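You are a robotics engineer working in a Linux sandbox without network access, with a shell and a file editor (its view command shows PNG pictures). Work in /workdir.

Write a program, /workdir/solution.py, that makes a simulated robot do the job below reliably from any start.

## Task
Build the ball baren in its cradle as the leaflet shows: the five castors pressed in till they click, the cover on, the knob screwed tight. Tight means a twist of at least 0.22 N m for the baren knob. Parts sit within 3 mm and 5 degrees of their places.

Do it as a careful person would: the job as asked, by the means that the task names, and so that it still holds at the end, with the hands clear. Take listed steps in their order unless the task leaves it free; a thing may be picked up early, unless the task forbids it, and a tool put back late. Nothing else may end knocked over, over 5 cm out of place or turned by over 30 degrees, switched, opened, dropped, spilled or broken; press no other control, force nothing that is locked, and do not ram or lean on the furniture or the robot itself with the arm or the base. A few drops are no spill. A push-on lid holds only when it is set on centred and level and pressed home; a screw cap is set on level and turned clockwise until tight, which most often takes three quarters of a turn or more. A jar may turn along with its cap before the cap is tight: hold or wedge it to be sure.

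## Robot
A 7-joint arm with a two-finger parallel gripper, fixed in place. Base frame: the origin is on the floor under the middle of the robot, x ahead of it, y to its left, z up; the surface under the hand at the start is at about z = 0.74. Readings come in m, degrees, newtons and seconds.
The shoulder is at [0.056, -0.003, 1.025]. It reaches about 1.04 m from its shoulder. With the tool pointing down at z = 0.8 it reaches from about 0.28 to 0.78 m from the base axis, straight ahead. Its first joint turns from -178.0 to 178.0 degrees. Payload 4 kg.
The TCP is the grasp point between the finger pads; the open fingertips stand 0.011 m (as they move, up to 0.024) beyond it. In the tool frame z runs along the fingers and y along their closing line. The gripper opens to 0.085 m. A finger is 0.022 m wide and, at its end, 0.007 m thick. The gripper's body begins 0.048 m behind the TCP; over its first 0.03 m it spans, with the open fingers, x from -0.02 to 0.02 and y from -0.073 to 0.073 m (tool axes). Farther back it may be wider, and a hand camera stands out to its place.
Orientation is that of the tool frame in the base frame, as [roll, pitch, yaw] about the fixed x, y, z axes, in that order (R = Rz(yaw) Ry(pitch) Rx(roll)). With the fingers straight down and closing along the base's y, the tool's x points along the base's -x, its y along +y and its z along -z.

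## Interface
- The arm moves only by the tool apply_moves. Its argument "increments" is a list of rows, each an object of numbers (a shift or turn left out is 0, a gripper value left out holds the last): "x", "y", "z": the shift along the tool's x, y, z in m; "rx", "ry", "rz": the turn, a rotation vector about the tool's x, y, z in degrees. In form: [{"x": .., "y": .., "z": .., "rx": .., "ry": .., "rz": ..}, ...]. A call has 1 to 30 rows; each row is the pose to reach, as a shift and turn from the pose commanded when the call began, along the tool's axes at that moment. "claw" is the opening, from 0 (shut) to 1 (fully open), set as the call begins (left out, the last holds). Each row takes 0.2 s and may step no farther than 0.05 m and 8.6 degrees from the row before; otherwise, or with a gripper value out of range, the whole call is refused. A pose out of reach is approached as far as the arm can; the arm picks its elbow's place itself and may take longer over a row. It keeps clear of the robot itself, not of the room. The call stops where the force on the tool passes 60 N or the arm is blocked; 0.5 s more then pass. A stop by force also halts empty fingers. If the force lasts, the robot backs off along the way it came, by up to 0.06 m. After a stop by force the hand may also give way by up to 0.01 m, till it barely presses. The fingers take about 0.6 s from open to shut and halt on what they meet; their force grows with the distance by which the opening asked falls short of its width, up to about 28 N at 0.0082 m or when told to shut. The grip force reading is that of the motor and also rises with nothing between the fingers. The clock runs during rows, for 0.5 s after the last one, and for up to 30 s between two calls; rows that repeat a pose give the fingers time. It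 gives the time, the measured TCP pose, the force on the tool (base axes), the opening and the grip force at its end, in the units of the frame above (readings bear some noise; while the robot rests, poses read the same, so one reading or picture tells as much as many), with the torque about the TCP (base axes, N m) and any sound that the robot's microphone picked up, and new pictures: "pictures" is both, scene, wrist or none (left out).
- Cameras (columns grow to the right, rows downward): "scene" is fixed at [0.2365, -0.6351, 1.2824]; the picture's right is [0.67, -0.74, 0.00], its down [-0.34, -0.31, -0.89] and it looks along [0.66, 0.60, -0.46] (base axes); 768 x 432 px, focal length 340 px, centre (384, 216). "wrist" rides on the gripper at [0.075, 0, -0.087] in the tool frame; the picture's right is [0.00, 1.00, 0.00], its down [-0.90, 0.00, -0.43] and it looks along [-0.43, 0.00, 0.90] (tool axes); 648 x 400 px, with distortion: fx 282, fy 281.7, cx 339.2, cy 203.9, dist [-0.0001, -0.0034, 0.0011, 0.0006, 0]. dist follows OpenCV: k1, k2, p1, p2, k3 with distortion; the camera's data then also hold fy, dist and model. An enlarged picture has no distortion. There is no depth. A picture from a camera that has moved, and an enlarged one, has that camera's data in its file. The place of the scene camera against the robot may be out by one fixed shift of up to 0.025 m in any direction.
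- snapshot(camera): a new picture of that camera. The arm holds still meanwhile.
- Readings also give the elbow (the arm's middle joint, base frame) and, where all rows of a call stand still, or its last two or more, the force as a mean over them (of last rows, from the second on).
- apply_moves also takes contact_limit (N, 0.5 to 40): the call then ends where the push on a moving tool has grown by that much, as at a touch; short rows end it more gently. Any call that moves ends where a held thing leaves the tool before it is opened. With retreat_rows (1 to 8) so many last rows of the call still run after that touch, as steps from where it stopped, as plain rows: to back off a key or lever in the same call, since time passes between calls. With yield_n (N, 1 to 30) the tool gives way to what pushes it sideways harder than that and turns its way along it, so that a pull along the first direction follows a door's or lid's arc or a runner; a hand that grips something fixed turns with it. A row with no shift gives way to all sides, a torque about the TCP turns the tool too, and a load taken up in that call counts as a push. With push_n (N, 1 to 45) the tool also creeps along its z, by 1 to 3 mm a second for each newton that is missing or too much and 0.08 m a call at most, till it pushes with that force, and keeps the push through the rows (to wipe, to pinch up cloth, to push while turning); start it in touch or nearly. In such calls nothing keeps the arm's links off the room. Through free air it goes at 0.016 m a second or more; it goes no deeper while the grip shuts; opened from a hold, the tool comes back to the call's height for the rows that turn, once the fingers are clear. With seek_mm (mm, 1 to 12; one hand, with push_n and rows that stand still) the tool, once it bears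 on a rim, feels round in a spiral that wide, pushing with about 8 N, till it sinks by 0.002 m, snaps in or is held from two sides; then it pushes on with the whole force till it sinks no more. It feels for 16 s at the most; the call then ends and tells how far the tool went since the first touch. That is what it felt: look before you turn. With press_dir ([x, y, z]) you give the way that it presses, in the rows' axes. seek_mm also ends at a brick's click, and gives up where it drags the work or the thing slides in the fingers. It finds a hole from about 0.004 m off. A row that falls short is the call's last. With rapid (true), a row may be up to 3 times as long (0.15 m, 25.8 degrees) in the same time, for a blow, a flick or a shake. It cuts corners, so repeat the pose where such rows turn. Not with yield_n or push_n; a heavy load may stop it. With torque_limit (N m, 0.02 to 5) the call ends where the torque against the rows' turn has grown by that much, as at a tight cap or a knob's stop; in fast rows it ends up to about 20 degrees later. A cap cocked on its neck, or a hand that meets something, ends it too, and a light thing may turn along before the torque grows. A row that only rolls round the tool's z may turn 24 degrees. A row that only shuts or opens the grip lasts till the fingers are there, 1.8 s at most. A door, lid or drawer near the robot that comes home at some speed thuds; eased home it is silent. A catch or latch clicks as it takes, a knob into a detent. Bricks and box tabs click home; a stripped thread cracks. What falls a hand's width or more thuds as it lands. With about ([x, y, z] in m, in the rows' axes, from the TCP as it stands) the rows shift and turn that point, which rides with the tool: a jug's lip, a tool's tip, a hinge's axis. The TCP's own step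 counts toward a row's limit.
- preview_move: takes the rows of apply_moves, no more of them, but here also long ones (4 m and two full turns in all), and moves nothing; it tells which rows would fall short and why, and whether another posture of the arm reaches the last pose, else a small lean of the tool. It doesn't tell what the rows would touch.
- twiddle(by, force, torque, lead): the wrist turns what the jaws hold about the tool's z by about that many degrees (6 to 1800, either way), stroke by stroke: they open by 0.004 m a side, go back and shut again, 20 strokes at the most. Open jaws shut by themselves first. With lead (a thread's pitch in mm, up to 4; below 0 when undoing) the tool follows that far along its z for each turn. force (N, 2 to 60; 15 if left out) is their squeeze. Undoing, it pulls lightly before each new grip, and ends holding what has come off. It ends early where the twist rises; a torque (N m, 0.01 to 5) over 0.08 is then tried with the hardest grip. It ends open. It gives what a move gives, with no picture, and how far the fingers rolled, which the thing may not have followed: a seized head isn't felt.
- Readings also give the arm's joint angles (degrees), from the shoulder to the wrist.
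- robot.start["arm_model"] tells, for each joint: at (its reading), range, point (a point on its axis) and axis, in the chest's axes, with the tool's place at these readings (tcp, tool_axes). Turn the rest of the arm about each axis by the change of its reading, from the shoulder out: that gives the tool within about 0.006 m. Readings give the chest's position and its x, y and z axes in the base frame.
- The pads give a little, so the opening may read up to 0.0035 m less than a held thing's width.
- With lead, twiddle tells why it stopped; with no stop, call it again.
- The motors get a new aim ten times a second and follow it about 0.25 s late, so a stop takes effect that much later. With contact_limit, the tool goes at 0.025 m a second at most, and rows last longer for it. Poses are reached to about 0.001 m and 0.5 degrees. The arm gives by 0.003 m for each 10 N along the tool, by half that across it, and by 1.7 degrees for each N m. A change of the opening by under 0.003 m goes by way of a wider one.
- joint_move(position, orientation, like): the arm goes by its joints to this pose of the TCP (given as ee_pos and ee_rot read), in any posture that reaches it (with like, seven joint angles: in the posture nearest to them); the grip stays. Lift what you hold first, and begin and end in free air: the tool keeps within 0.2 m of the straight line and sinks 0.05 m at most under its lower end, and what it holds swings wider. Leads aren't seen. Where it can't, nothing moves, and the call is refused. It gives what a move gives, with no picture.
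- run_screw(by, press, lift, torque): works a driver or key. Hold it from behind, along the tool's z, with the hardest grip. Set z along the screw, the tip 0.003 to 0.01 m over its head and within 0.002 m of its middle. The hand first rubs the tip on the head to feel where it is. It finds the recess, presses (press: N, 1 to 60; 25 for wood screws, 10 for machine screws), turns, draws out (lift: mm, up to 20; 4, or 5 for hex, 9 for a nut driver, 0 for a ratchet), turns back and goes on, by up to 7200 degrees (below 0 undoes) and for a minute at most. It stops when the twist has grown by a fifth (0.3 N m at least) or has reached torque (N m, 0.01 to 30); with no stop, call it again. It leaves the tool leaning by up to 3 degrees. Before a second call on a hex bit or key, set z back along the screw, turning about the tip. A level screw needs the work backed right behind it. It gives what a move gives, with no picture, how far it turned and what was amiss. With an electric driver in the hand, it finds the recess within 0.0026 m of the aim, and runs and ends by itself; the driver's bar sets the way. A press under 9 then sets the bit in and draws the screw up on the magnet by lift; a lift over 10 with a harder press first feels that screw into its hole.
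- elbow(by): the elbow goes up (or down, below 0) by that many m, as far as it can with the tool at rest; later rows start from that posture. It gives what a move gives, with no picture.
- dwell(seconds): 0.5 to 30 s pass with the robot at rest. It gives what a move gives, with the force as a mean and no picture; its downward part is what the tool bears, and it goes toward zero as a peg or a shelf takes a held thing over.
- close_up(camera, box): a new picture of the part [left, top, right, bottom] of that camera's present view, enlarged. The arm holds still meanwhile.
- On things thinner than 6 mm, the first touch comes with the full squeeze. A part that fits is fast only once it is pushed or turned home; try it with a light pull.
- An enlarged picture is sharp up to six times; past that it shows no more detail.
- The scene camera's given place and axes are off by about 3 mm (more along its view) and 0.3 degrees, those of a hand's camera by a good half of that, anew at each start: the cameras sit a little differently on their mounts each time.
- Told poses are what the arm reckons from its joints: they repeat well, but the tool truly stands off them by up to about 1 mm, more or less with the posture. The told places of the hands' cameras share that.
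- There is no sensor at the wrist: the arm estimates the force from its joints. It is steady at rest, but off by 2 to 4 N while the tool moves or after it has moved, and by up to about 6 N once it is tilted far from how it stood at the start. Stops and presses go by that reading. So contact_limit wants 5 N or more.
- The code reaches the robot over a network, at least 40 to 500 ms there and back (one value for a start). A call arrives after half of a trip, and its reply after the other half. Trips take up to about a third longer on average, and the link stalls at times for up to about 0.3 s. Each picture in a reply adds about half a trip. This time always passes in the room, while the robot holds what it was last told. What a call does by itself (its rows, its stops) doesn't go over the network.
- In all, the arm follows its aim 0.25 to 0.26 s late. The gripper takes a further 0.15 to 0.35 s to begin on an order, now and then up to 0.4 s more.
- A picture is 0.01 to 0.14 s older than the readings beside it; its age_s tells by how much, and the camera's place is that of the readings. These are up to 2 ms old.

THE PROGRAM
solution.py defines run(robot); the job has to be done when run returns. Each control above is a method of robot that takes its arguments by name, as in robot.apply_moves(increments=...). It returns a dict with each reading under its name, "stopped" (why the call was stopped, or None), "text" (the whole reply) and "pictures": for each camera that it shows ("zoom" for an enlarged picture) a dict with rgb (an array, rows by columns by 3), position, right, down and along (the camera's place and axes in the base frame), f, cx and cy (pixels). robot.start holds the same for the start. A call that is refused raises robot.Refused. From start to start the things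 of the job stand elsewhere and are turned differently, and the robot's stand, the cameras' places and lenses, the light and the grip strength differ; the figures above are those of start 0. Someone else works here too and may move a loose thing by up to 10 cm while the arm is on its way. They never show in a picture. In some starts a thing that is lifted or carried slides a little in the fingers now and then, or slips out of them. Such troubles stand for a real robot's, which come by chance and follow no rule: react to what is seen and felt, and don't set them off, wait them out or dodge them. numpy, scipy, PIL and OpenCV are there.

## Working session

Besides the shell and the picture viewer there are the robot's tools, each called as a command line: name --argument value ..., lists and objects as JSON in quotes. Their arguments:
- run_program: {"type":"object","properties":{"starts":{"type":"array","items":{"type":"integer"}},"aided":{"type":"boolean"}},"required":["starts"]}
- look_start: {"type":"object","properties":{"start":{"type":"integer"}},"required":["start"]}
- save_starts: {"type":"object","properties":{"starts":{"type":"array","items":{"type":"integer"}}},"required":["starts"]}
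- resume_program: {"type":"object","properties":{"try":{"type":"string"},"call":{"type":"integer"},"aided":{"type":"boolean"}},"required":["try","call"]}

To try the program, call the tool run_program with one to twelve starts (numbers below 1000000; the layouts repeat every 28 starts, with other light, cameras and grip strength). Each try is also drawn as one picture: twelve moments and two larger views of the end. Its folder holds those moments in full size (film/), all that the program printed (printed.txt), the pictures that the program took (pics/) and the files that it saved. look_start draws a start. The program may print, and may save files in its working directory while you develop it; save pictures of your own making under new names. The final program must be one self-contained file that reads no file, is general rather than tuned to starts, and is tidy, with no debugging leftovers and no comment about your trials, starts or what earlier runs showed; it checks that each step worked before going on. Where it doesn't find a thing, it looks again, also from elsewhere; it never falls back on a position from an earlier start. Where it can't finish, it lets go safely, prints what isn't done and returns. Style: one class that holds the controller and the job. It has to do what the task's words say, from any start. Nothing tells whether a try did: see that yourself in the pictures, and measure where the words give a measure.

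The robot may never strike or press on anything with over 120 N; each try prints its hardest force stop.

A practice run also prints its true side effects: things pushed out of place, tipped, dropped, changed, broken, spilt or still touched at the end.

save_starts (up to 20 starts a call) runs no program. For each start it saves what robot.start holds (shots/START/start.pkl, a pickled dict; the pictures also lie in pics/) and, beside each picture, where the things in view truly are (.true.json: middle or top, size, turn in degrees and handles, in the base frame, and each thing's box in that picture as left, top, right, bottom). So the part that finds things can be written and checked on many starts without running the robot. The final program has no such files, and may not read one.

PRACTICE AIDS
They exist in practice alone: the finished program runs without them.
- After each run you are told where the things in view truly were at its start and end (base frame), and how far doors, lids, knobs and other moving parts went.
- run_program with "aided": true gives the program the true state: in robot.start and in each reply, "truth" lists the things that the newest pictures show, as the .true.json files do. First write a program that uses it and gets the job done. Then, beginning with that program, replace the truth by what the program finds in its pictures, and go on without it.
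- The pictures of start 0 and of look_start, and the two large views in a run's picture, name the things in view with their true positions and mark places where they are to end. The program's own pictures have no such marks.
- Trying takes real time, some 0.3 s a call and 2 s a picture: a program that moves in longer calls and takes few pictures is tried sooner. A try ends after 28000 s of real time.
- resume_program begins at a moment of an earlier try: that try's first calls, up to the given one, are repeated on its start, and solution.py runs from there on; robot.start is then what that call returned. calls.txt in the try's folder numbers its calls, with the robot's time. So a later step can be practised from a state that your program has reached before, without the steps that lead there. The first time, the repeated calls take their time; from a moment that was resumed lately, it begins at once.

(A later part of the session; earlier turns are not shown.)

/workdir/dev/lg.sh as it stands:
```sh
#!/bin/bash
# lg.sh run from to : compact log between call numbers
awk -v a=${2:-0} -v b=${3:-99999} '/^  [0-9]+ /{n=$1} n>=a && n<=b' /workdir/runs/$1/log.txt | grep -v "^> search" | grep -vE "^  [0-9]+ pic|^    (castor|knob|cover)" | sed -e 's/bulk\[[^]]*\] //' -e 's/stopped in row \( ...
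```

```bash
cd /workdir && sed -n 262,345p src/g_job.py && cat src/c_find.py src/d_parts.py src/e_map.py && cat dev/dbg.py
```

```text
                yield z

    def hints(self, view, kind):
        """What looks like a loose part of that kind in an overview."""
        known = [bulk(part) for part in self.loose + self.fitted if part.kind is kind]
        if kind is CASTOR:
            known += [self.sole + z * UP for z in np.linspace(0.005, STUD_HEIGHT, 4)]
        ring = (kind.size + 0.015) * heading(np.arange(12) * np.pi / 6)
        for spot in tinted_spots(view, kind, self.table_colour):
            around = at_height(view, spot, TABLE_Z + 0.01) + ring
            if np.mean(map_value(self.table, self.table.to_tall, around)) < 0.004:
                continue  # a print on the leaflet, or the like
            if all(np.linalg.norm(at_height(view, spot, p[2]) - p) > kind.size for p in known):
                yield best_fit(match_part(view, kind, spot, floor, kind.rests, RESTING)
                               for floor in self.floors(view, spot))

    def follow_up(self, views, kind):
        """Has a nearer look at the hints in overviews, best first, till no part is missing."""
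        visited = []
        for hint in sorted((hint for view in views for hint in self.hints(view, kind)),
                           key=lambda hint: -hint.score):
            if hint.score < 0.3 or len(self.loose_ones(kind)) >= self.lacking(kind):
                return
            if all(np.linalg.norm((bulk(hint) - place)[:2]) > 1.2 * kind.size for place in visited):
                visited.append(bulk(hint))
                with contextlib.suppress(RuntimeError):
                    self.look_at(bulk(hint), TABLE_Z + 0.2)
                    self.examine(hint)

    def loose_ones(self, kind):
        return [part for part in self.loose if part.kind is kind]

    def lacking(self, kind):
        return kind.count - sum(part.kind is kind for part in self.fitted)

    def remember(self, part):
        self.forget(*(other for other in self.loose_ones(part.kind) if coincide(part, other)))
        self.loose.append(part)
        clear_from_map(self.table, bulk(part), part.kind.size + 0.001)

    def forget(self, *parts):
        for part in parts:
            self.loose = [other for other in self.loose if other is not part]
            self.last_seen[part.kind.name] = part.centre

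    def search(self, kind):
        """Looks for missing parts: where one was last seen, then all over, then from elsewhere."""
        near = np.append(self.last_seen.get(kind.name, self.sole)[:2], TABLE_Z)
        places = sorted(self.places_to_search(), key=lambda point: np.linalg.norm(point - near))
        for point in [near, *places, *self.places_to_search(again=True)]:
            if len(self.loose_ones(kind)) >= self.lacking(kind):
                return
            self.look_at(point)
            self.follow_up([self.view(point, 0.15)], kind)
        if not self.loose_ones(kind):
            self.setbacks += PATIENCE // 3
            raise RuntimeError(f"no {kind.name} is to be seen")

    def examine(self, part):
        """Measures a part anew from over it."""
        kind, spot = part.kind, bulk(part)
        self.forget(part)
        view = self.view(spot, 0.02 + 1.4 * kind.size)
        part = fit_part([view], kind, part.centre, part.axis, FREE)
        for tilts in (kind.rests, range(15, max(kind.rests[-1], 46), 15)):
            part = best_fit([part, *(match_part(view, kind, spot, floor, tilts, FREE)
                                     for floor in self.floors(view, spot))])
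            if part.score > 0.65:
                break
        self.confirm(view, part)
        tilt = angle_between(part.axis, UP)
        rest = min(kind.rests, key=lambda angle: abs(angle - tilt))
        axis = turn(unit(swing(UP, part.axis)) * np.radians(rest)) @ UP
        z = TABLE_Z + rest_height(kind, axis)
        resting = fit_part([view], kind, at_height(view, part.centre, z), axis, RESTING)
        if abs(part.centre[2] - z) < 0.003 + kind.size / 6 and resting.score > part.score - 0.15:
            part = resting
        else:
            # It lies on something else, so its height takes a second picture.
            self.look_at(part.centre, self.position[2] + 0.02, lean=40)
            part = fit_part([view, self.view(spot, 0.02 + 1.4 * kind.size)], kind,
                            part.centre, part.axis, FREE)
            self.confirm(view, part)
        self.remember(part)
def top_view(view, centre, half, cell):
    """The picture laid onto the level plane through centre (rows along x), and its points."""
    steps = np.arange(-half, half + cell / 2, cell)
    points = centre + steps[:, None, None] * [1, 0, 0] + steps[:, None] * [0, 1, 0]
    return sample(view, points), points


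def hole_places(centre, phase):
    return centre + HOLE_CIRCLE * heading(phase + np.arange(5) * 2 * np.pi / 5)


def spot_sole(view, around, half, cell):
    """The best ring of five dark holes in a picture: (contrast, centre, phase)."""
    image, points = top_view(view, around, half, cell)
    a = np.linspace(0, 2 * np.pi, 8, endpoint=False)

    def shifted(values, offset):
        return np.roll(values, np.round(-offset[:2] / cell).astype(int), (0, 1))

    red = cv2.GaussianBlur(np.log(image[..., 0]), (0, 0), 0.001 / cell)
    contrast = np.min([shifted(red, 1.45 * HOLE_RADIUS * d) - shifted(red, 0.55 * HOLE_RADIUS * d)
                       for d in heading(a)], 0)
    contrast = cv2.GaussianBlur(np.maximum(np.nan_to_num(contrast), 0), (0, 0), 0.0015 / cell)
    best = (-1.0, None, None)
    for phase in np.radians(np.arange(0, 72, 3)):
        holes = [shifted(contrast, offset) for offset in hole_places(np.zeros(3), phase)]
        score = np.sort(holes, 0)[:3].mean(0)
        at = np.unravel_index(np.argmax(score), score.shape)
        if score[at] > best[0]:
            best = (score[at], points[at], phase)
    return best


def fit_sole(pictures, centre, phase):
    """Fits the sole's holes and the camera's mount together: (centre, phase, mount, score)."""
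    a = np.linspace(0, 2 * np.pi, 32, endpoint=False)
    tangents = np.tile(heading(a + np.pi / 2), (5, 1))

    def rims(at, angle):
        return (hole_places(at, angle)[:, None] + HOLE_RADIUS * heading(a)).reshape(-1, 3)

    sigma = 0.00025 * np.array([1000, 1000, 3, 1000, 2, 2, 3, 4, 4, 4, 7])
    state = np.zeros(11)
    spots = [spot_sole(make_view(p, state[4:]), centre, 0.07, 0.0007)[1:] for p in pictures]
    for span in (0.003, 0.002, 0.0015, 0.001):
        jacobian, distances, weights = [], [], []
        points = rims(centre + state[:3], phase + state[3])
        for picture, spot in zip(pictures, spots):
            view = make_view(picture, state[4:])
            start = points if state.any() else rims(*spot)
            across, distance, weight = seek_edges(view, start, tangents, span)
            ray, way = (points - view.position) @ view.axes, across @ view.axes
            jacobian.append(np.hstack([across, np.cross(points - centre, across)[:, 2:], -way,
                                       np.cross(way, ray), -way[:, 2:] * ray[:, 2:]]))
            distances.append(distance + np.sum((start - points) * across, 1))
            weights.append(weight)
        jacobian, distances, weights = map(np.concatenate, (jacobian, distances, weights))
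        step = robust_step(jacobian, distances, weights, span / 2 if state.any() else span,
                           state, sigma if state.any() else 6 * sigma)
        state += step
    score = np.mean(weights * np.exp(-((distances - jacobian @ step) / 0.0007) ** 2))
    return centre + state[:3], phase + state[3], state[4:], score




def hues(colours, table_colour):
    """Red and blue against green, and the brightness, as log ratios to those of the table."""
    ratios = np.log((colours - 0.9 * BLACK) / (table_colour - 0.9 * BLACK))
    return ratios[..., ::2] - ratios[..., 1:2], ratios[..., 1]


def likeness(colours, kind, table_colour):
    """From 0 to 1, how well colours suit that kind of part."""
    hue, brightness = hues(colours, table_colour)
    suits = np.clip(2 - 2 * np.linalg.norm(hue - kind.hue, axis=-1) / kind.spread, 0, 1)
    return np.nan_to_num(suits) * np.where(brightness > -1.3, 1, 0.3)


def is_there(view, part, table_colour):
    """Whether a fitted part is borne out by the edges and by the colour within them."""
    rings = np.arange(0.3, 0.8, 0.15)[:, None, None] * heading(np.arange(16) * np.pi / 8)
    colours = sample(view, bulk(part) + part.kind.size * rings @ view.axes.T)
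    return part.score > 0.55 and np.mean(likeness(colours, part.kind, table_colour)) > 0.2


def tinted_spots(view, kind, table_colour):
    """Points at a part's height where a patch of its size and hue stands out."""
    rows, columns = view.image.shape[:2]

    def under(pixels):
        rays = np.column_stack([(pixels - view.centre) / view.f, np.ones(len(pixels))])
        return at_height(view, view.position + rays @ view.axes.T, TABLE_Z + rest_height(kind, UP))

    depth = (under(np.array([[columns / 2, rows / 2]]))[0] - view.position) @ view.axes[:, 2]
    shrink = 6 * depth / (kind.size * view.f)
    small = cv2.resize(view.image, None, fx=shrink, fy=shrink, interpolation=cv2.INTER_AREA)
    tint = cv2.GaussianBlur(likeness(small, kind, table_colour), (0, 0), 2.5)
    ring = [ndimage.shift(tint, 12 * d[:2], order=0, mode="mirror")
            for d in heading(np.arange(12) * np.pi / 6)]
    contrast = tint - np.sort(ring, 0)[-4]
    v, u = np.nonzero((contrast == ndimage.maximum_filter(contrast, 9)) & (contrast > 0.4))
    return under((np.column_stack([u, v]) + 0.5) / shrink - 0.5)


def tilted_axes(tilts, count):
    """Directions at those angles from the vertical, each towards `count` sides."""
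    for tilt in np.radians(tilts):
        yaws = np.arange(count if np.sin(tilt) > 0.1 else 1) * 2 * np.pi / count
        yield from np.cos(tilt) * UP + np.sin(tilt) * heading(yaws)


def sharp_edges(view, middle, axes, cell, half):
    """For twelve directions, how crisp an edge each cell of a patch facing the camera holds."""
    pixel = np.linalg.norm(middle - view.position) / view.f
    fine = int(np.clip(np.ceil(cell / pixel), 1, 5))
    steps = ((np.arange((2 * half + 1) * fine) + 0.5) / fine - half - 0.5)[:, None] * cell
    image = np.log(sample(view, middle + steps[:, None] * axes[:, 1] + steps * axes[:, 0]))
    blur = max(1, pixel * fine / cell)
    down, right = np.nan_to_num(np.gradient(image * blur, axis=(0, 1))).astype(np.float32)
    soft_down, soft_right = (cv2.GaussianBlur(g, (0, 0), 3 * blur) for g in (down, right))
    slopes = np.array([np.linalg.norm(right * c + down * s, axis=2)
                       - np.linalg.norm(soft_right * c + soft_down * s, axis=2)
                       for c, s, _ in heading(np.arange(12) * np.pi / 12).tolist()]).clip(0) ** 2
    edges = slopes / (slopes + 8 * np.roll(slopes, 6, 0) + 0.012 ** 2)
    edges = edges.reshape(12, -1, fine, 2 * half + 1, fine).mean((2, 4))
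    return ndimage.gaussian_filter(edges, (0, 0.5, 0.5)) - ndimage.uniform_filter(edges, (1, 7, 7))


def match_part(view, kind, spot, floor, tilts, sigma):
    """The best fit of a part that rests at about that floor height, on the sight line to spot."""
    cell, reach, half = kind.size / 14, 14, 44
    middle = at_height(view, spot, floor + rest_height(kind, UP) / 1.5)
    axes = frame_about(unit(middle - view.position), view.axes[:, 0])
    patch = SimpleNamespace(position=view.position, axes=axes, centre=half,
                            f=np.linalg.norm(middle - view.position) / cell)
    windows = np.lib.stride_tricks.sliding_window_view(
        sharp_edges(view, middle, axes, cell, half), (2 * reach + 1,) * 2, (1, 2))
    guesses = []
    for axis in tilted_axes(tilts, 40):
        z = floor + rest_height(kind, axis)
        centre = at_height(view, middle - axis * waist(kind), z)
        points, tangents = outline(kind, centre, axis, view.position)
        u, v = np.clip(np.round(project(patch, points)).astype(int) - reach, 0, 2 * (half - reach)).T
        way = np.round(np.arctan2(tangents @ axes[:, 0], -tangents @ axes[:, 1]) * 12 / np.pi)
        votes = np.sum(windows[way.astype(int) % 12, v, u], 0) / np.sqrt(len(points))
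        for row, column in np.argwhere(votes == ndimage.maximum_filter(votes, 3)):
            shift = axes[:, :2] @ [column - reach, row - reach] * cell
            guesses.append((votes[row, column], at_height(view, centre + shift, z), axis))
    guesses.sort(key=lambda guess: -guess[0])
    return best_fit(fit_part([view], kind, centre, axis, sigma) for _, centre, axis in guesses[:10])




def disc(radius):
    return cv2.getStructuringElement(cv2.MORPH_ELLIPSE, (2 * round(radius / MAP_CELL) + 1,) * 2)


def map_table(views, centre, table_colour):
    """A plan of the table round centre: the cells that something stands on, and the wooden ones."""
    centre = np.append(centre[:2], TABLE_Z)
    points = top_view(views[0], centre, MAP_HALF, MAP_CELL)[1]
    layers = np.array([
        hues(cv2.GaussianBlur(top_view(view, centre + z * UP, MAP_HALF, MAP_CELL)[0], (3, 3), 0),
             table_colour)[0] for view in views for z in (0, 0.014)])
    count = np.sum(np.isfinite(layers), 0)
    hue, seen = np.nansum(layers, 0) / np.maximum(count, 1), count[..., 0] > 0

    def joined(like_table, seed, share=0.0):
        solid = cv2.morphologyEx(like_table.astype(np.uint8), cv2.MORPH_OPEN, disc(0.006))
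        labels = ndimage.label(solid)[0]
        shares = np.bincount(labels.ravel(), seed.ravel()) / np.bincount(labels.ravel())
        return (labels > 0) & (shares[labels] > share)

    # The table's hue drifts with the light, so it is followed outward from the cradle.
    around = np.abs(np.linalg.norm(points - centre, axis=2) - CRADLE_RADIUS - 0.025) < 0.015
    bare = joined(around & seen & (np.linalg.norm(hue, axis=2) < 0.05), around)
    for _ in range(16):
        share = cv2.GaussianBlur(bare.astype(float), (0, 0), 0.025 / MAP_CELL)[..., None]
        local = cv2.GaussianBlur(hue * bare[..., None], (0, 0), 0.025 / MAP_CELL) / (share + 1e-4)
        alike = np.linalg.norm(hue - local, axis=2) < 0.045
        bare = joined(seen & alike & (share[..., 0] > 0.05), bare)
    bare = np.any([joined(np.linalg.norm(layer - local, axis=2) < 0.06, bare, 0.4)
                   for layer in layers], 0)

    inner = ndimage.binary_erosion(seen, disc(0.01))
    nearest_seen = tuple(ndimage.distance_transform_edt(~inner, return_indices=True)[1])
    taken = ~bare[nearest_seen]
    wooden = (hue[..., 0] - local[..., 0] > 0.05) & (np.linalg.norm(hue, axis=2) < 0.4)
    return SimpleNamespace(points=points, taken=taken, wooden=wooden[nearest_seen])


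def map_value(table, values, points):
    cells = (points[..., :2] - table.points[0, 0, :2]) / MAP_CELL
    flat = ndimage.map_coordinates(values, cells.reshape(-1, 2).T, float, 1, "nearest")
    return flat.reshape(points.shape[:-1])


def clear_from_map(table, centre, radius):
    """Takes a known thing off the plan, and renews the distances to the low and the tall rest."""
    table.taken &= np.linalg.norm((table.points - centre)[..., :2], axis=2) > radius
    labels = ndimage.label(ndimage.binary_opening(table.taken, disc(0.008)))[0]
    cells, wooden = (np.bincount(labels.ravel(), w) for w in (None, table.wooden.ravel()))
    area = cells * MAP_CELL ** 2
    racks = np.flatnonzero((wooden > cells / 2) & (area > 0.005) & (area < 0.04))
    low, tall = np.zeros(labels.shape, np.uint8), (labels > 0) & ~np.isin(labels, racks)
    for label in racks:
        rack = (labels == label).astype(np.uint8)
        corners = cv2.boxPoints(cv2.minAreaRect(cv2.findNonZero(rack))).round().astype(np.int32)
        low |= cv2.fillConvexPoly(0 * rack, corners, 1) & cv2.dilate(rack, disc(0.008))
    table.to_low, table.to_tall = (
        MAP_CELL * np.where(mask, 0.5 - ndimage.distance_transform_edt(mask),
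                            ndimage.distance_transform_edt(~mask) - 0.5) for mask in (low > 0, tall))




# ---------------- development harness ----------------
import builtins, pickle, time, traceback, sys
LOG = open("log.txt", "w", buffering=1)
REC = []
def log(*a): builtins.print(*a, file=LOG)
def print(*a): log('##', *a); builtins.print(*a)
def fmt(v, n=4): return '[' + ' '.join(f'{x:.{n}f}' for x in v) + ']'
def show(p): return f"{p.kind.name} c{fmt(p.centre)} bulk{fmt(bulk(p))} a{fmt(p.axis,2)} s{getattr(p,'score',0):.2f}"
class Spy:
    def __init__(self, robot): self._r = robot; self.start = robot.start; self.Refused = robot.Refused; self.n = 0; self.truth = None; self.pic = None; self.npic = 0; self.cmd = self.pose_of(robot.start)
    def pose_of(self, r): return np.array(r['ee_pos'], float), Rotation.from_euler('xyz', r['ee_rot'], degrees=True).as_matrix()
    def __getattr__(self, name):
        def f(**kw):
            r = getattr(self._r, name)(**kw); self.n += 1
            a = {k: (len(v) if k == 'increments' else round(v, 2) if isinstance(v, float) else '..' if isinstance(v, list) else v) for k, v in kw.items()}
            a = ' '.join(f'{k[:5]}={v}' for k, v in a.items())
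            if name == 'close_up':
                self.truth = [t for t in r.get('truth') or [] if t['name'] in ('ball castor', 'baren knob', 'baren cover')]; self.pic = r['pictures']['zoom']; self.npic += 1
                log(f'  {self.n} pic {self.npic}')
            elif name == 'preview_move':
                if 'short' in r['text']: log(f'  {self.n} PREVIEW', r['text'][:200])
            else:
                m = self.pose_of(r)
                if name == 'apply_moves' and 'commanded pose is now' not in r['text']:
                    w = kw['increments'][-1]; v = np.array([w.get(k, 0.) for k in 'x y z rx ry rz'.split()])
                    self.cmd = self.cmd[0] + self.cmd[1] @ v[:3], self.cmd[1] @ turn(np.radians(v[3:]))
                elif name not in ('elbow', 'dwell', 'snapshot') or 'commanded pose is now' in r['text']: self.cmd = m
                a += ' e' + fmt(1000 * (m[0] - self.cmd[0]), 1) + fmt(Rotation.from_matrix(m[1] @ self.cmd[1].T).as_rotvec(degrees=True), 1)
                std = ('time','ee_','ft_','moment','opening','grasp_','joint','elbow','chest','mean','truth')
                x = ' | '.join(l[:90] for l in r['text'].split('\n') if not l.startswith(std))
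                log(f"  {self.n} {name[:7]} {a} t{r['time']} p{fmt(r['ee_pos'])} F{fmt(r['ft_force'],0)} Mz{r['moment'][2]} o{r['opening']} j{fmt(r['joint angles'],0)} {x}")
            return r
        return f
def trace(name):
    orig = getattr(BarenBuilder, name)
    def f(self, *a, **k):
        t0 = time.process_time()
        before = SimpleNamespace(**vars(self.held)) if self.held else None
        log('>', name, *[x.name if hasattr(x, 'name') else show(x) if hasattr(x, 'kind') else '' for x in a], 'call', self.robot.n)
        try:
            r = orig(self, *a, **k)
        finally:
            if name in ('examine', 'examine_held'):
                part = a[0] if a else before
                c = bulk(part) if a else self.position + self.axes @ bulk(part)
                T = sorted((t for t in self.robot.truth if part.kind.name in t['name']), key=lambda t: np.linalg.norm(t['centre'] - c))[:1]
                REC.append(dict(name=name, pic=self.robot.pic, truth=T, pose=self.pose, mount=self.mount, kind=part.kind.name, centre=part.centre, axis=part.axis, sole=self.sole, holes=self.holes, call=self.robot.n))
                for t in T: log('   truth', t['centre'], t['tilt'], 'tool', fmt((t['centre'] - self.position) @ self.axes))
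        if name == 'examine': log('   ->', show(r))
        if name == 'examine_held': log('   was', show(before), '\n   now', show(self.held), 'tilt', round(angle_between(self.axes @ self.held.axis, UP), 1))
        if name in ('survey', 'search'):
            if name == 'survey': log('   sole', fmt(self.sole), fmt(self.mount * 1000, 1))
            if name == 'survey' or time.process_time() - t0 > 0.05:
                for p in self.loose: log('   ', show(p))
        if name == 'press': log('   excess', round(1000 * (self.position[2] - fingertip(0) - a[0][2]), 1))
        return r
    setattr(BarenBuilder, name, f)
for n in 'survey search examine examine_held pick insert set_down press screw_tight unwind draw_out'.split(): trace(n)
_chart = BarenBuilder.chart
def chart(self, o):
    self._overviews = o
    return _chart(self, o)
BarenBuilder.chart = chart
def run(robot):
    b = BarenBuilder(Spy(robot))
    try:
        b.build()
        b.picture(b.sole, 0.08)
    except Exception:
        log(traceback.format_exc()); raise
    finally:
        pickle.dump(dict(rec=REC, overviews=getattr(b, '_overviews', None), sole=b.sole, holes=b.holes, mount=b.mount, start={k: v for k, v in robot.start.items()}), open('rec.pkl', 'wb'))
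```

```bash
cd /workdir && ls runs | grep 018; for s in 69 57; do echo "=== $s"; d=$(ls runs | grep "018.*start$s"); W=170 dev/lg.sh $d 60 9999 | grep -E "^##|->|truth|PREV|left the|snap|seek|excess|^>" | tail -50; done
```

```text
018_start56
018_start57
018_start58
018_start60
018_start61
018_start62
018_start63
018_start64
018_start65
018_start69
=== 69
> examine castor c[0.2011 0.4679 0.7615] a[0.00 0.00 1.00] s0.67 call 70
   truth [0.2, 0.468, 0.754] 0 tool [0.0361 -0.0007 0.1901]
   -> castor c[0.2013 0.4673 0.7615] a[0.00 0.00 1.00] s0.85
> examine castor c[0.3883 0.6230 0.7615] a[-0.00 0.00 1.00] s0.64 call 73
   truth [0.388, 0.625, 0.754] 0 tool [0.0353 -0.0009 0.1944]
   -> castor c[0.3891 0.6235 0.7615] a[0.00 0.00 1.00] s0.85
> examine castor c[0.3388 0.4601 0.7615] a[0.00 0.00 1.00] s0.62 call 76
   truth [0.339, 0.46, 0.754] 0 tool [0.0358 -0.0003 0.1961]
   -> castor c[0.3396 0.4591 0.7615] a[0.00 0.00 1.00] s0.89
> examine castor c[0.4572 0.6238 0.7615] a[-0.00 -0.00 1.00] s0.57 call 79
   truth [0.457, 0.625, 0.754] 0 tool [0.0347 -0.0015 0.1947]
   -> castor c[0.4582 0.6232 0.7615] a[0.00 0.00 1.00] s0.85
> pick castor call 80
> examine castor c[0.4125 0.3064 0.7615] a[0.00 0.00 1.00] s0.83 call 83
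   truth [0.412, 0.307, 0.754] 0 tool [0.0010 -0.0012 0.0978]
   -> castor c[0.4127 0.3068 0.7615] a[-0.00 -0.00 1.00] s0.66
> insert call 89
## DROP castor [-0.0631 0.0048 0.0562]
## Trying again: drop.
> examine castor c[0.4207 0.4051 0.7455] a[-0.00 0.00 -1.00] s0.63 call 100
   truth [0.42, 0.406, 0.754] 180 tool [0.0340 -0.0025 0.2006]
   -> castor c[0.4209 0.4042 0.7455] a[0.00 0.00 -1.00] s0.84
> pick castor call 101
> examine castor c[0.2013 0.4673 0.7615] a[0.00 0.00 1.00] s0.85 call 104
   truth [0.2, 0.468, 0.754] 0 tool [-0.0005 -0.0018 0.0963]
   -> castor c[0.2016 0.4676 0.7615] a[-0.00 -0.00 1.00] s0.71
## Trying again: the castor slipped out of the fingers.
> examine castor c[0.2140 0.4513 0.7531] a[0.58 -0.77 0.28] s0.60 call 117
   truth [0.209, 0.458, 0.751] 74 tool [0.0372 -0.0003 0.1880]
   -> castor c[0.2146 0.4514 0.7531] a[0.57 -0.77 0.28] s0.83
> pick castor call 118
> examine castor c[0.3891 0.6235 0.7615] a[0.00 0.00 1.00] s0.85 call 121
   truth [0.388, 0.625, 0.754] 0 tool [-0.0091 -0.0012 0.0968]
   -> castor c[0.3891 0.6239 0.7615] a[0.00 -0.00 1.00] s0.75
> insert call 127
## DROP castor [-0.0764 -0.0296 0.0554]
## Trying again: drop.
> examine castor c[0.2662 0.3759 0.7455] a[-0.00 -0.00 -1.00] s0.62 call 138
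   truth [0.265, 0.376, 0.754] 180 tool [0.0364 0.0001 0.1858]
   -> castor c[0.2657 0.3755 0.7455] a[-0.00 -0.00 -1.00] s0.84
> pick castor call 139
> examine castor c[0.4582 0.6232 0.7615] a[0.00 0.00 1.00] s0.85 call 142
   truth [0.457, 0.625, 0.754] 0 tool [0.0420 -0.0023 0.1480]
   -> castor c[0.4580 0.6227 0.7595] a[0.04 0.05 1.00] s0.72
> insert call 152
> examine_held call 154
   truth [0.562, 0.369, 0.797] 4 tool [-0.0007 0.0007 0.0268]
  160 1 push_=10 seek_=4 press=.. t255.0 p[0.5778 0.3655 0.8075] F[0 -1 1] Mz0.09 o0.024 j[15 67 -35 48 14 76 97] the tool went since the first touch: [0.0062, 0.0033, -0
## Trying again: the castor didn't go in.
> set_down call 161
=== 57
> examine knob c[0.4446 0.2752 0.7570] a[-0.00 -0.00 1.00] s0.98 call 61
   truth [0.445, 0.276, 0.756] 0 tool [0.0376 -0.0019 0.1882]
   -> knob c[0.4447 0.2752 0.7570] a[0.00 0.00 1.00] s0.95
> examine cover c[0.5865 0.2978 0.7540] a[-0.00 0.00 1.00] s0.94 call 64
   truth [0.587, 0.299, 0.751] 0 tool [0.0346 -0.0018 0.2125]
   -> cover c[0.5863 0.2982 0.7540] a[0.00 0.00 1.00] s0.97
> examine castor c[0.3199 0.3557 0.7615] a[-0.00 -0.00 1.00] s0.74 call 67
   truth [0.321, 0.357, 0.754] 0 tool [0.0361 0.0004 0.1905]
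   -> castor c[0.3201 0.3554 0.7615] a[0.00 0.00 1.00] s0.94
> examine castor c[0.2507 0.3557 0.7615] a[0.00 -0.00 1.00] s0.73 call 70
   truth [0.251, 0.357, 0.754] 0 tool [0.0389 -0.0024 0.1862]
   -> castor c[0.2503 0.3555 0.7615] a[-0.00 -0.00 1.00] s0.87
> examine castor c[0.2479 0.4426 0.7615] a[-0.00 -0.00 1.00] s0.70 call 73
   truth [0.248, 0.444, 0.754] 0 tool [0.0378 -0.0001 0.1897]
   -> castor c[0.2477 0.4426 0.7615] a[0.00 0.00 1.00] s0.91
> examine castor c[0.1642 0.5115 0.7615] a[-0.00 -0.00 1.00] s0.67 call 76
   truth [0.165, 0.513, 0.754] 0 tool [0.0376 0.0001 0.1961]
   -> castor c[0.1644 0.5114 0.7615] a[0.00 0.00 1.00] s0.90
> examine castor c[0.1522 0.6109 0.7615] a[-0.00 -0.00 1.00] s0.63 call 79
   truth [0.153, 0.612, 0.754] 0 tool [0.0359 -0.0005 0.1953]
   -> castor c[0.1524 0.6109 0.7615] a[0.00 0.00 1.00] s0.89
> pick castor call 80
> examine castor c[0.2503 0.3555 0.7615] a[-0.00 -0.00 1.00] s0.87 call 83
   truth [0.251, 0.357, 0.754] 0 tool [0.0007 -0.0007 0.0970]
   -> castor c[0.2506 0.3552 0.7615] a[-0.00 0.00 1.00] s0.86
> insert call 89
## Trying again: the arm fell short of its aim.
## Trying again: the arm fell short of its aim.
> set_down call 94
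```

```bash
cd /workdir && echo "=== 69"; W=260 dev/lg.sh 018_start69 139 170 | head -50; echo "=== 57"; W=260 dev/lg.sh 018_start57 85 100 | head -30; grep -n "sole" runs/018_start69/log.txt runs/018_start57/log.txt | head; ls runs/018_start69 runs/018_start69/film
```

```text
=== 69
   truth [0.265, 0.376, 0.754] 180 tool [0.0364 0.0001 0.1858]
   -> castor c[0.2657 0.3755 0.7455] a[-0.00 -0.00 -1.00] s0.84
> pick castor call 139
  140 1 claw=1.0 t217.9 p[0.2484 0.3445 0.9403] F[1 -0 1] Mz0.04 o0.0852 j[52 19 -12 105 4 57 -4] 
  142 14 t221.5 p[0.4562 0.6159 0.8494] F[-0 0 1] Mz0.0 o0.0852 j[48 54 -14 63 6 42 14] 
> examine castor c[0.4582 0.6232 0.7615] a[0.00 0.00 1.00] s0.85 call 142
  145 6 t224.8 p[0.4046 0.5386 0.8700] F[-0 0 0] Mz-0.13 o0.0852 j[55 39 -4 90 6 25 -4] 
   truth [0.457, 0.625, 0.754] 0 tool [0.0420 -0.0023 0.1480]
   -> castor c[0.4580 0.6227 0.7595] a[0.04 0.05 1.00] s0.72
  147 1 claw=0.38 t226.7 p[0.4047 0.5389 0.8695] F[0 0 1] Mz0.0 o0.0317 j[55 40 -4 90 6 25 -4] 
  148 6 t228.6 p[0.4572 0.6170 0.8188] F[0 1 -1] Mz-0.06 o0.0317 j[49 59 -14 58 6 47 14] 
  149 1 t229.4 p[0.4561 0.6167 0.8182] F[0 -1 1] Mz-0.06 o0.0317 j[49 59 -14 58 6 46 14] 
  150 14 conta=8 t232.9 p[0.4564 0.6164 0.7787] F[0 1 2] Mz-0.01 o0.0317 j[49 62 -13 60 7 41 14] 
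  151 1 claw=0.18 t234.2 p[0.4565 0.6163 0.7786] F[0 0 1] Mz-0.02 o0.024 j[49 62 -13 60 7 41 14] 
  152 3 t235.4 p[0.4561 0.6164 0.8182] F[-1 1 -1] Mz-0.08 o0.024 j[49 59 -14 58 6 46 14] 
> insert call 152
  154 15 t239.4 p[0.5676 0.3610 0.8220] F[0 -1 -0] Mz0.09 o0.024 j[10 64 -38 56 12 70 96] 
> examine_held call 154
   truth [0.562, 0.369, 0.797] 4 tool [-0.0007 0.0007 0.0268]
   was castor c[-0.0002 -0.0000 0.0202] a[0.38 0.00 -0.92] s0.00 
   now castor c[0.0003 -0.0000 0.0196] a[0.33 -0.00 -0.94] s0.00 tilt 3.4
  156 1 t241.6 p[0.5690 0.3611 0.8155] F[3 -1 10] Mz0.14 o0.024 j[13 64 -36 56 13 69 94] 
  157 1 t242.4 p[0.5695 0.3615 0.8151] F[6 -2 20] Mz0.1 o0.024 j[13 64 -36 56 13 69 94] 
  158 1 t243.3 p[0.5696 0.3613 0.8151] F[10 -3 31] Mz0.38 o0.024 j[12 63 -36 57 13 68 94] 
  159 12 conta=7 t245.0 p[0.5705 0.3623 0.8153] F[0 0 2] Mz-0.05 o0.024 j[13 63 -36 56 13 69 94] STOP5 
  160 1 push_=10 seek_=4 press=.. t255.0 p[0.5778 0.3655 0.8075] F[0 -1 1] Mz0.09 o0.024 j[15 67 -35 48 14 76 97] the tool went since the first touch: [0.0062, 0.0033, -0.0069] | stopped in row 1: it sank and bears again, or is held from two sides
## Trying again: the castor didn't go in.
  161 3 t256.3 p[0.5776 0.3656 0.8477] F[-0 -1 -1] Mz-0.04 o0.024 j[16 65 -36 45 13 81 96] 
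> set_down call 161
AttributeError: 'set' object has no attribute 'radians'

The above exception was the direct cause of the following exception:

Traceback (most recent call last):
  File "solution.py", line 1290, in run
    b.build()
    ~~~~~~~^^
  File "solution.py", line 1193, in build
    self.free_hand()
    ~~~~~~~~~~~~~~^^
  File "solution.py", line 1186, in free_hand
    self.set_down()
    ~~~~~~~~~~~~~^^
  File "solution.py", line 1264, in f
    r = orig(self, *a, **k)
  File "solution.py", line 1067, in set_down
    for axis in tilted_axes({*kind.rests, kind.topples}, 12):
                ~~~~~~~~~~~^^^^^^^^^^^^^^^^^^^^^^^^^^^^^^^^^
  File "solution.py", line 359, in tilted_axes
    for tilt in np.radians(tilts):
=== 57
  85 1 claw=0.38 t122.5 p[0.2510 0.3558 0.8512] F[-1 0 1] Mz-0.07 o0.0316 j[59 28 -3 111 2 41 -2] 
  86 2 t123.6 p[0.2503 0.3554 0.8214] F[-1 0 1] Mz-0.24 o0.0316 j[60 31 -2 112 1 37 -1] 
  87 14 conta=8 t127.0 p[0.2507 0.3550 0.7818] F[-0 -1 0] Mz-0.09 o0.0316 j[60 36 -2 114 1 30 -2] 
  88 1 claw=0.18 t128.2 p[0.2508 0.3550 0.7820] F[-0 -0 1] Mz-0.12 o0.0242 j[60 36 -2 114 1 30 -1] 
  89 3 t129.4 p[0.2507 0.3552 0.8218] F[-1 0 1] Mz-0.19 o0.0242 j[60 31 -2 112 1 37 -2] 
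> insert call 89
  91 13 t132.9 p[0.4821 0.4827 0.8230] F[-1 0 0] Mz-0.13 o0.0242 j[49 57 1 56 -1 67 2] 
  92 2 t133.9 p[0.4815 0.4822 0.8434] F[-1 0 -1] Mz-0.2 o0.0242 j[49 55 1 55 -0 69 2] 
  93 3 t135.1 p[0.4407 0.4401 0.8568] F[6 6 18] Mz-0.21 o0.0238 j[37 52 -8 64 -10 72 12] 
## Trying again: the arm fell short of its aim.
  94 3 t136.3 p[0.4340 0.4364 0.8828] F[-1 -0 1] Mz-0.18 o0.0238 j[37 51 -8 61 -10 77 10] 
## Trying again: the arm fell short of its aim.
> set_down call 94
AttributeError: 'set' object has no attribute 'radians'

The above exception was the direct cause of the following exception:

Traceback (most recent call last):
  File "solution.py", line 1290, in run
    b.build()
    ~~~~~~~^^
  File "solution.py", line 1193, in build
    self.free_hand()
    ~~~~~~~~~~~~~~^^
  File "solution.py", line 1186, in free_hand
    self.set_down()
    ~~~~~~~~~~~~~^^
  File "solution.py", line 1264, in f
    r = orig(self, *a, **k)
  File "solution.py", line 1067, in set_down
runs/018_start69/log.txt:77:   sole [0.5276 0.3842 0.7643] [-0.1 1.2 1.4 -1.7 -0.2 0.0 1.3]
runs/018_start57/log.txt:77:   sole [0.4557 0.4548 0.7655] [-1.2 0.7 -1.6 2.0 -3.1 -0.9 -3.6]
runs/018_start69:
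calls.txt
film
film.png
log.txt
pics
printed.txt
rec.pkl
solution.py

runs/018_start69/film:
00_0s.png
01_19s.png
02_29s.png
03_47s.png
04_73s.png
05_105s.png
06_118s.png
07_142s.png
08_168s.png
09_199s.png
10_222s.png
11_256s.png
```

```bash
cd /workdir && W=230 dev/lg.sh 018_start69 89 96 | head -20;  W=230 dev/lg.sh 018_start69 127 134 | head -20; for s in 56 58 60 61 62 63 64 65; do echo "=== $s"; W=150 dev/lg.sh 018_start$s 80 9999 | grep -E "^##|PREV|left the|seek|excess|^> (set_down|draw)" | tail -20; done
```

```text
  89 3 t136.4 p[0.4130 0.3072 0.8218] F[-1 0 0] Mz-0.04 o0.024 j[42 37 2 100 -2 43 1] 
> insert call 89
  91 10 t139.3 p[0.5544 0.4113 0.8197] F[-1 -0 0] Mz-0.06 o0.024 j[40 57 2 56 -2 67 2] 
  92 2 t140.3 p[0.5543 0.4115 0.8397] F[-0 0 0] Mz-0.17 o0.024 j[40 56 2 55 -2 69 2] 
  93 4 t141.8 p[0.4669 0.3902 0.8405] F[0 1 0] Mz0.03 o0.024 j[43 49 1 70 -3 67 4] 
## DROP castor [-0.0631 0.0048 0.0562]
  94 1 claw=1.0 t143.7 p[0.4672 0.3901 0.8402] F[-1 2 0] Mz0.02 o0.0852 j[43 49 1 70 -3 67 5] 
## Trying again: drop.
  95 3 t144.9 p[0.4672 0.3906 0.8799] F[0 -0 -1] Mz-0.01 o0.0852 j[43 47 1 67 -3 72 4] 
  127 3 t198.7 p[0.3874 0.6219 0.8220] F[1 1 -1] Mz-0.06 o0.0235 j[57 62 -10 47 6 65 24] 
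> insert call 127
  129 11 t201.8 p[0.5531 0.4082 0.8206] F[1 0 -1] Mz-0.12 o0.0235 j[38 52 -2 68 1 53 10] 
  130 2 t202.8 p[0.5535 0.4084 0.8403] F[0 1 -0] Mz-0.12 o0.0235 j[38 50 -2 67 1 55 10] 
  131 4 t204.2 p[0.4536 0.3535 0.8397] F[-1 0 0] Mz0.07 o0.0235 j[33 44 -9 82 -1 57 26] 
## DROP castor [-0.0764 -0.0296 0.0554]
  132 1 claw=1.0 t205.9 p[0.4541 0.3537 0.8398] F[1 0 0] Mz0.03 o0.0852 j[33 44 -9 82 -1 57 26] 
## Trying again: drop.
  133 3 t207.1 p[0.4539 0.3537 0.8803] F[1 0 0] Mz0.06 o0.0852 j[33 41 -9 79 -1 63 26] 
=== 56
## DROP castor [-0.0007 -0.0396 0.0568]
## Trying again: drop.
## DROP castor [0.0053 -0.0223 0.0550]
## Trying again: drop.
## DROP castor [0.0086 -0.0071 0.0635]
## Trying again: drop.
   excess -0.3
  198 1 push_=10 seek_=4 press=.. t345.7 p[0.5619 -0.0777 0.7911] F[-1 2 2] Mz-0.07 o0.024 j[-7 41 4 101 -7 32 16] the tool went since the first touch
   excess -0.0
## Trying again: the castor isn't where it was.
   excess -0.0
## Trying again: the castor lies otherwise than was thought.
## Trying again: the castor needs another grip.
> set_down call 274
=== 58
## DROP castor [-0.0156 0.0708 0.0567]
## Trying again: drop.
## DROP castor [-0.0362 0.1742 0.0570]
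## Trying again: drop.
## DROP castor [-0.0113 0.1446 0.0548]
## Trying again: drop.
  177 1 push_=10 seek_=4 press=.. t254.8 p[0.6330 -0.2003 0.7914] F[0 -0 1] Mz0.11 o0.024 j[-20 55 -2 68 2 58 28] the tool went since the first touch:
   excess 1.4
   excess 1.3
   excess 1.1
## Trying again: the castor needs another grip.
> set_down call 254
=== 60
## DROP castor [0.0494 -0.0553 0.0562]
## Trying again: drop.
   excess 0.4
## DROP castor [-0.0767 0.0277 0.0592]
## Trying again: drop.
## DROP castor [0.0505 0.0340 0.0615]
## Trying again: drop.
## Trying again: the fingers didn't get the castor squarely.
   excess 0.6
## Trying again: the castor needs another grip.
> set_down call 234
=== 61
## DROP castor [0.0698 -0.0249 0.0576]
## Trying again: drop.
## DROP castor [-0.0129 0.0730 0.0578]
## Trying again: drop.
## DROP castor [0.0006 -0.0146 0.0543]
## Trying again: drop.
  164 1 push_=10 seek_=4 press=.. t239.5 p[0.5931 0.3819 0.7926] F[-2 0 2] Mz0.3 o0.0234 j[36 61 2 52 -2 67 16] the tool went since the first touch: [
   excess -0.0
   excess -0.0
## Trying again: the castor needs another grip.
> set_down call 215
=== 62
## DROP castor [-0.0139 -0.0391 0.0564]
## Trying again: drop.
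## DROP castor [0.0032 0.0126 0.0564]
## Trying again: drop.
## Trying again: the castor isn't where it was.
## Trying again: the fingers didn't get the castor squarely.
  174 1 push_=10 seek_=4 press=.. t313.8 p[0.5498 0.4087 0.7916] F[1 -1 2] Mz0.08 o0.0237 j[40 51 2 79 -6 38 16] the tool went since the first touch: 
   excess -0.2
## DROP castor [0.0237 0.0775 0.0631]
## Trying again: drop.
## Trying again: the castor needs another grip.
> set_down call 218
=== 63
   excess -0.1
   excess 0.1
   excess 0.1
   excess -0.1
## DROP castor [-0.0382 -0.0511 0.0563]
## Trying again: drop.
  216 PREVIEW would fall short: row 22, 23, 24, 25, 26, 27, 28, 29, 30 (row 22: joint 7 at its end (1 is at the shoulder); short by 0.001 m and 68.0 d
## DROP castor [0.0336 0.0464 0.0633]
## Trying again: drop.
## Trying again: the castor needs another grip.
> set_down call 238
=== 64
## DROP castor [-0.0429 0.1566 0.0568]
## Trying again: drop.
## DROP castor [0.0395 0.0151 0.0569]
## Trying again: drop.
  142 22 t205.6 p[0.5037 0.1352 0.8213] F[1 -1 -1] Mz-0.02 o0.0176 j[5 38 -17 100 15 44 8] stopped in row 10: the held thing left the tool
## Trying again: the castor slipped out of the fingers.
## Trying again: the fingers didn't get the castor squarely.
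   excess 0.6
## Trying again: the castor isn't where it was.
  219 1 push_=10 seek_=4 press=.. t335.7 p[0.5492 -0.1742 0.7905] F[-1 -4 -0] Mz0.16 o0.0239 j[-70 58 -45 126 7 -22 55] the tool went since the first 
   excess 0.6
   excess 0.7
## Trying again: the castor isn't where it was.
   excess 0.8
## Trying again: the castor needs another grip.
> set_down call 326
=== 65
   excess 0.7
  126 1 push_=10 seek_=4 press=.. t223.8 p[0.5570 -0.0898 0.7911] F[-2 1 0] Mz-0.07 o0.0235 j[-0 46 23 91 -30 52 -43] the tool went since the first to
   excess 0.8
## Trying again: the fingers didn't get the castor squarely.
## DROP castor [-0.0267 0.0010 0.0595]
## Trying again: drop.
   excess 1.1
## DROP castor [-0.0376 0.1327 0.0624]
## Trying again: drop.
## DROP castor [-0.0368 -0.0389 0.0552]
## Trying again: drop.
## Trying again: the castor needs another grip.
> set_down call 267
```

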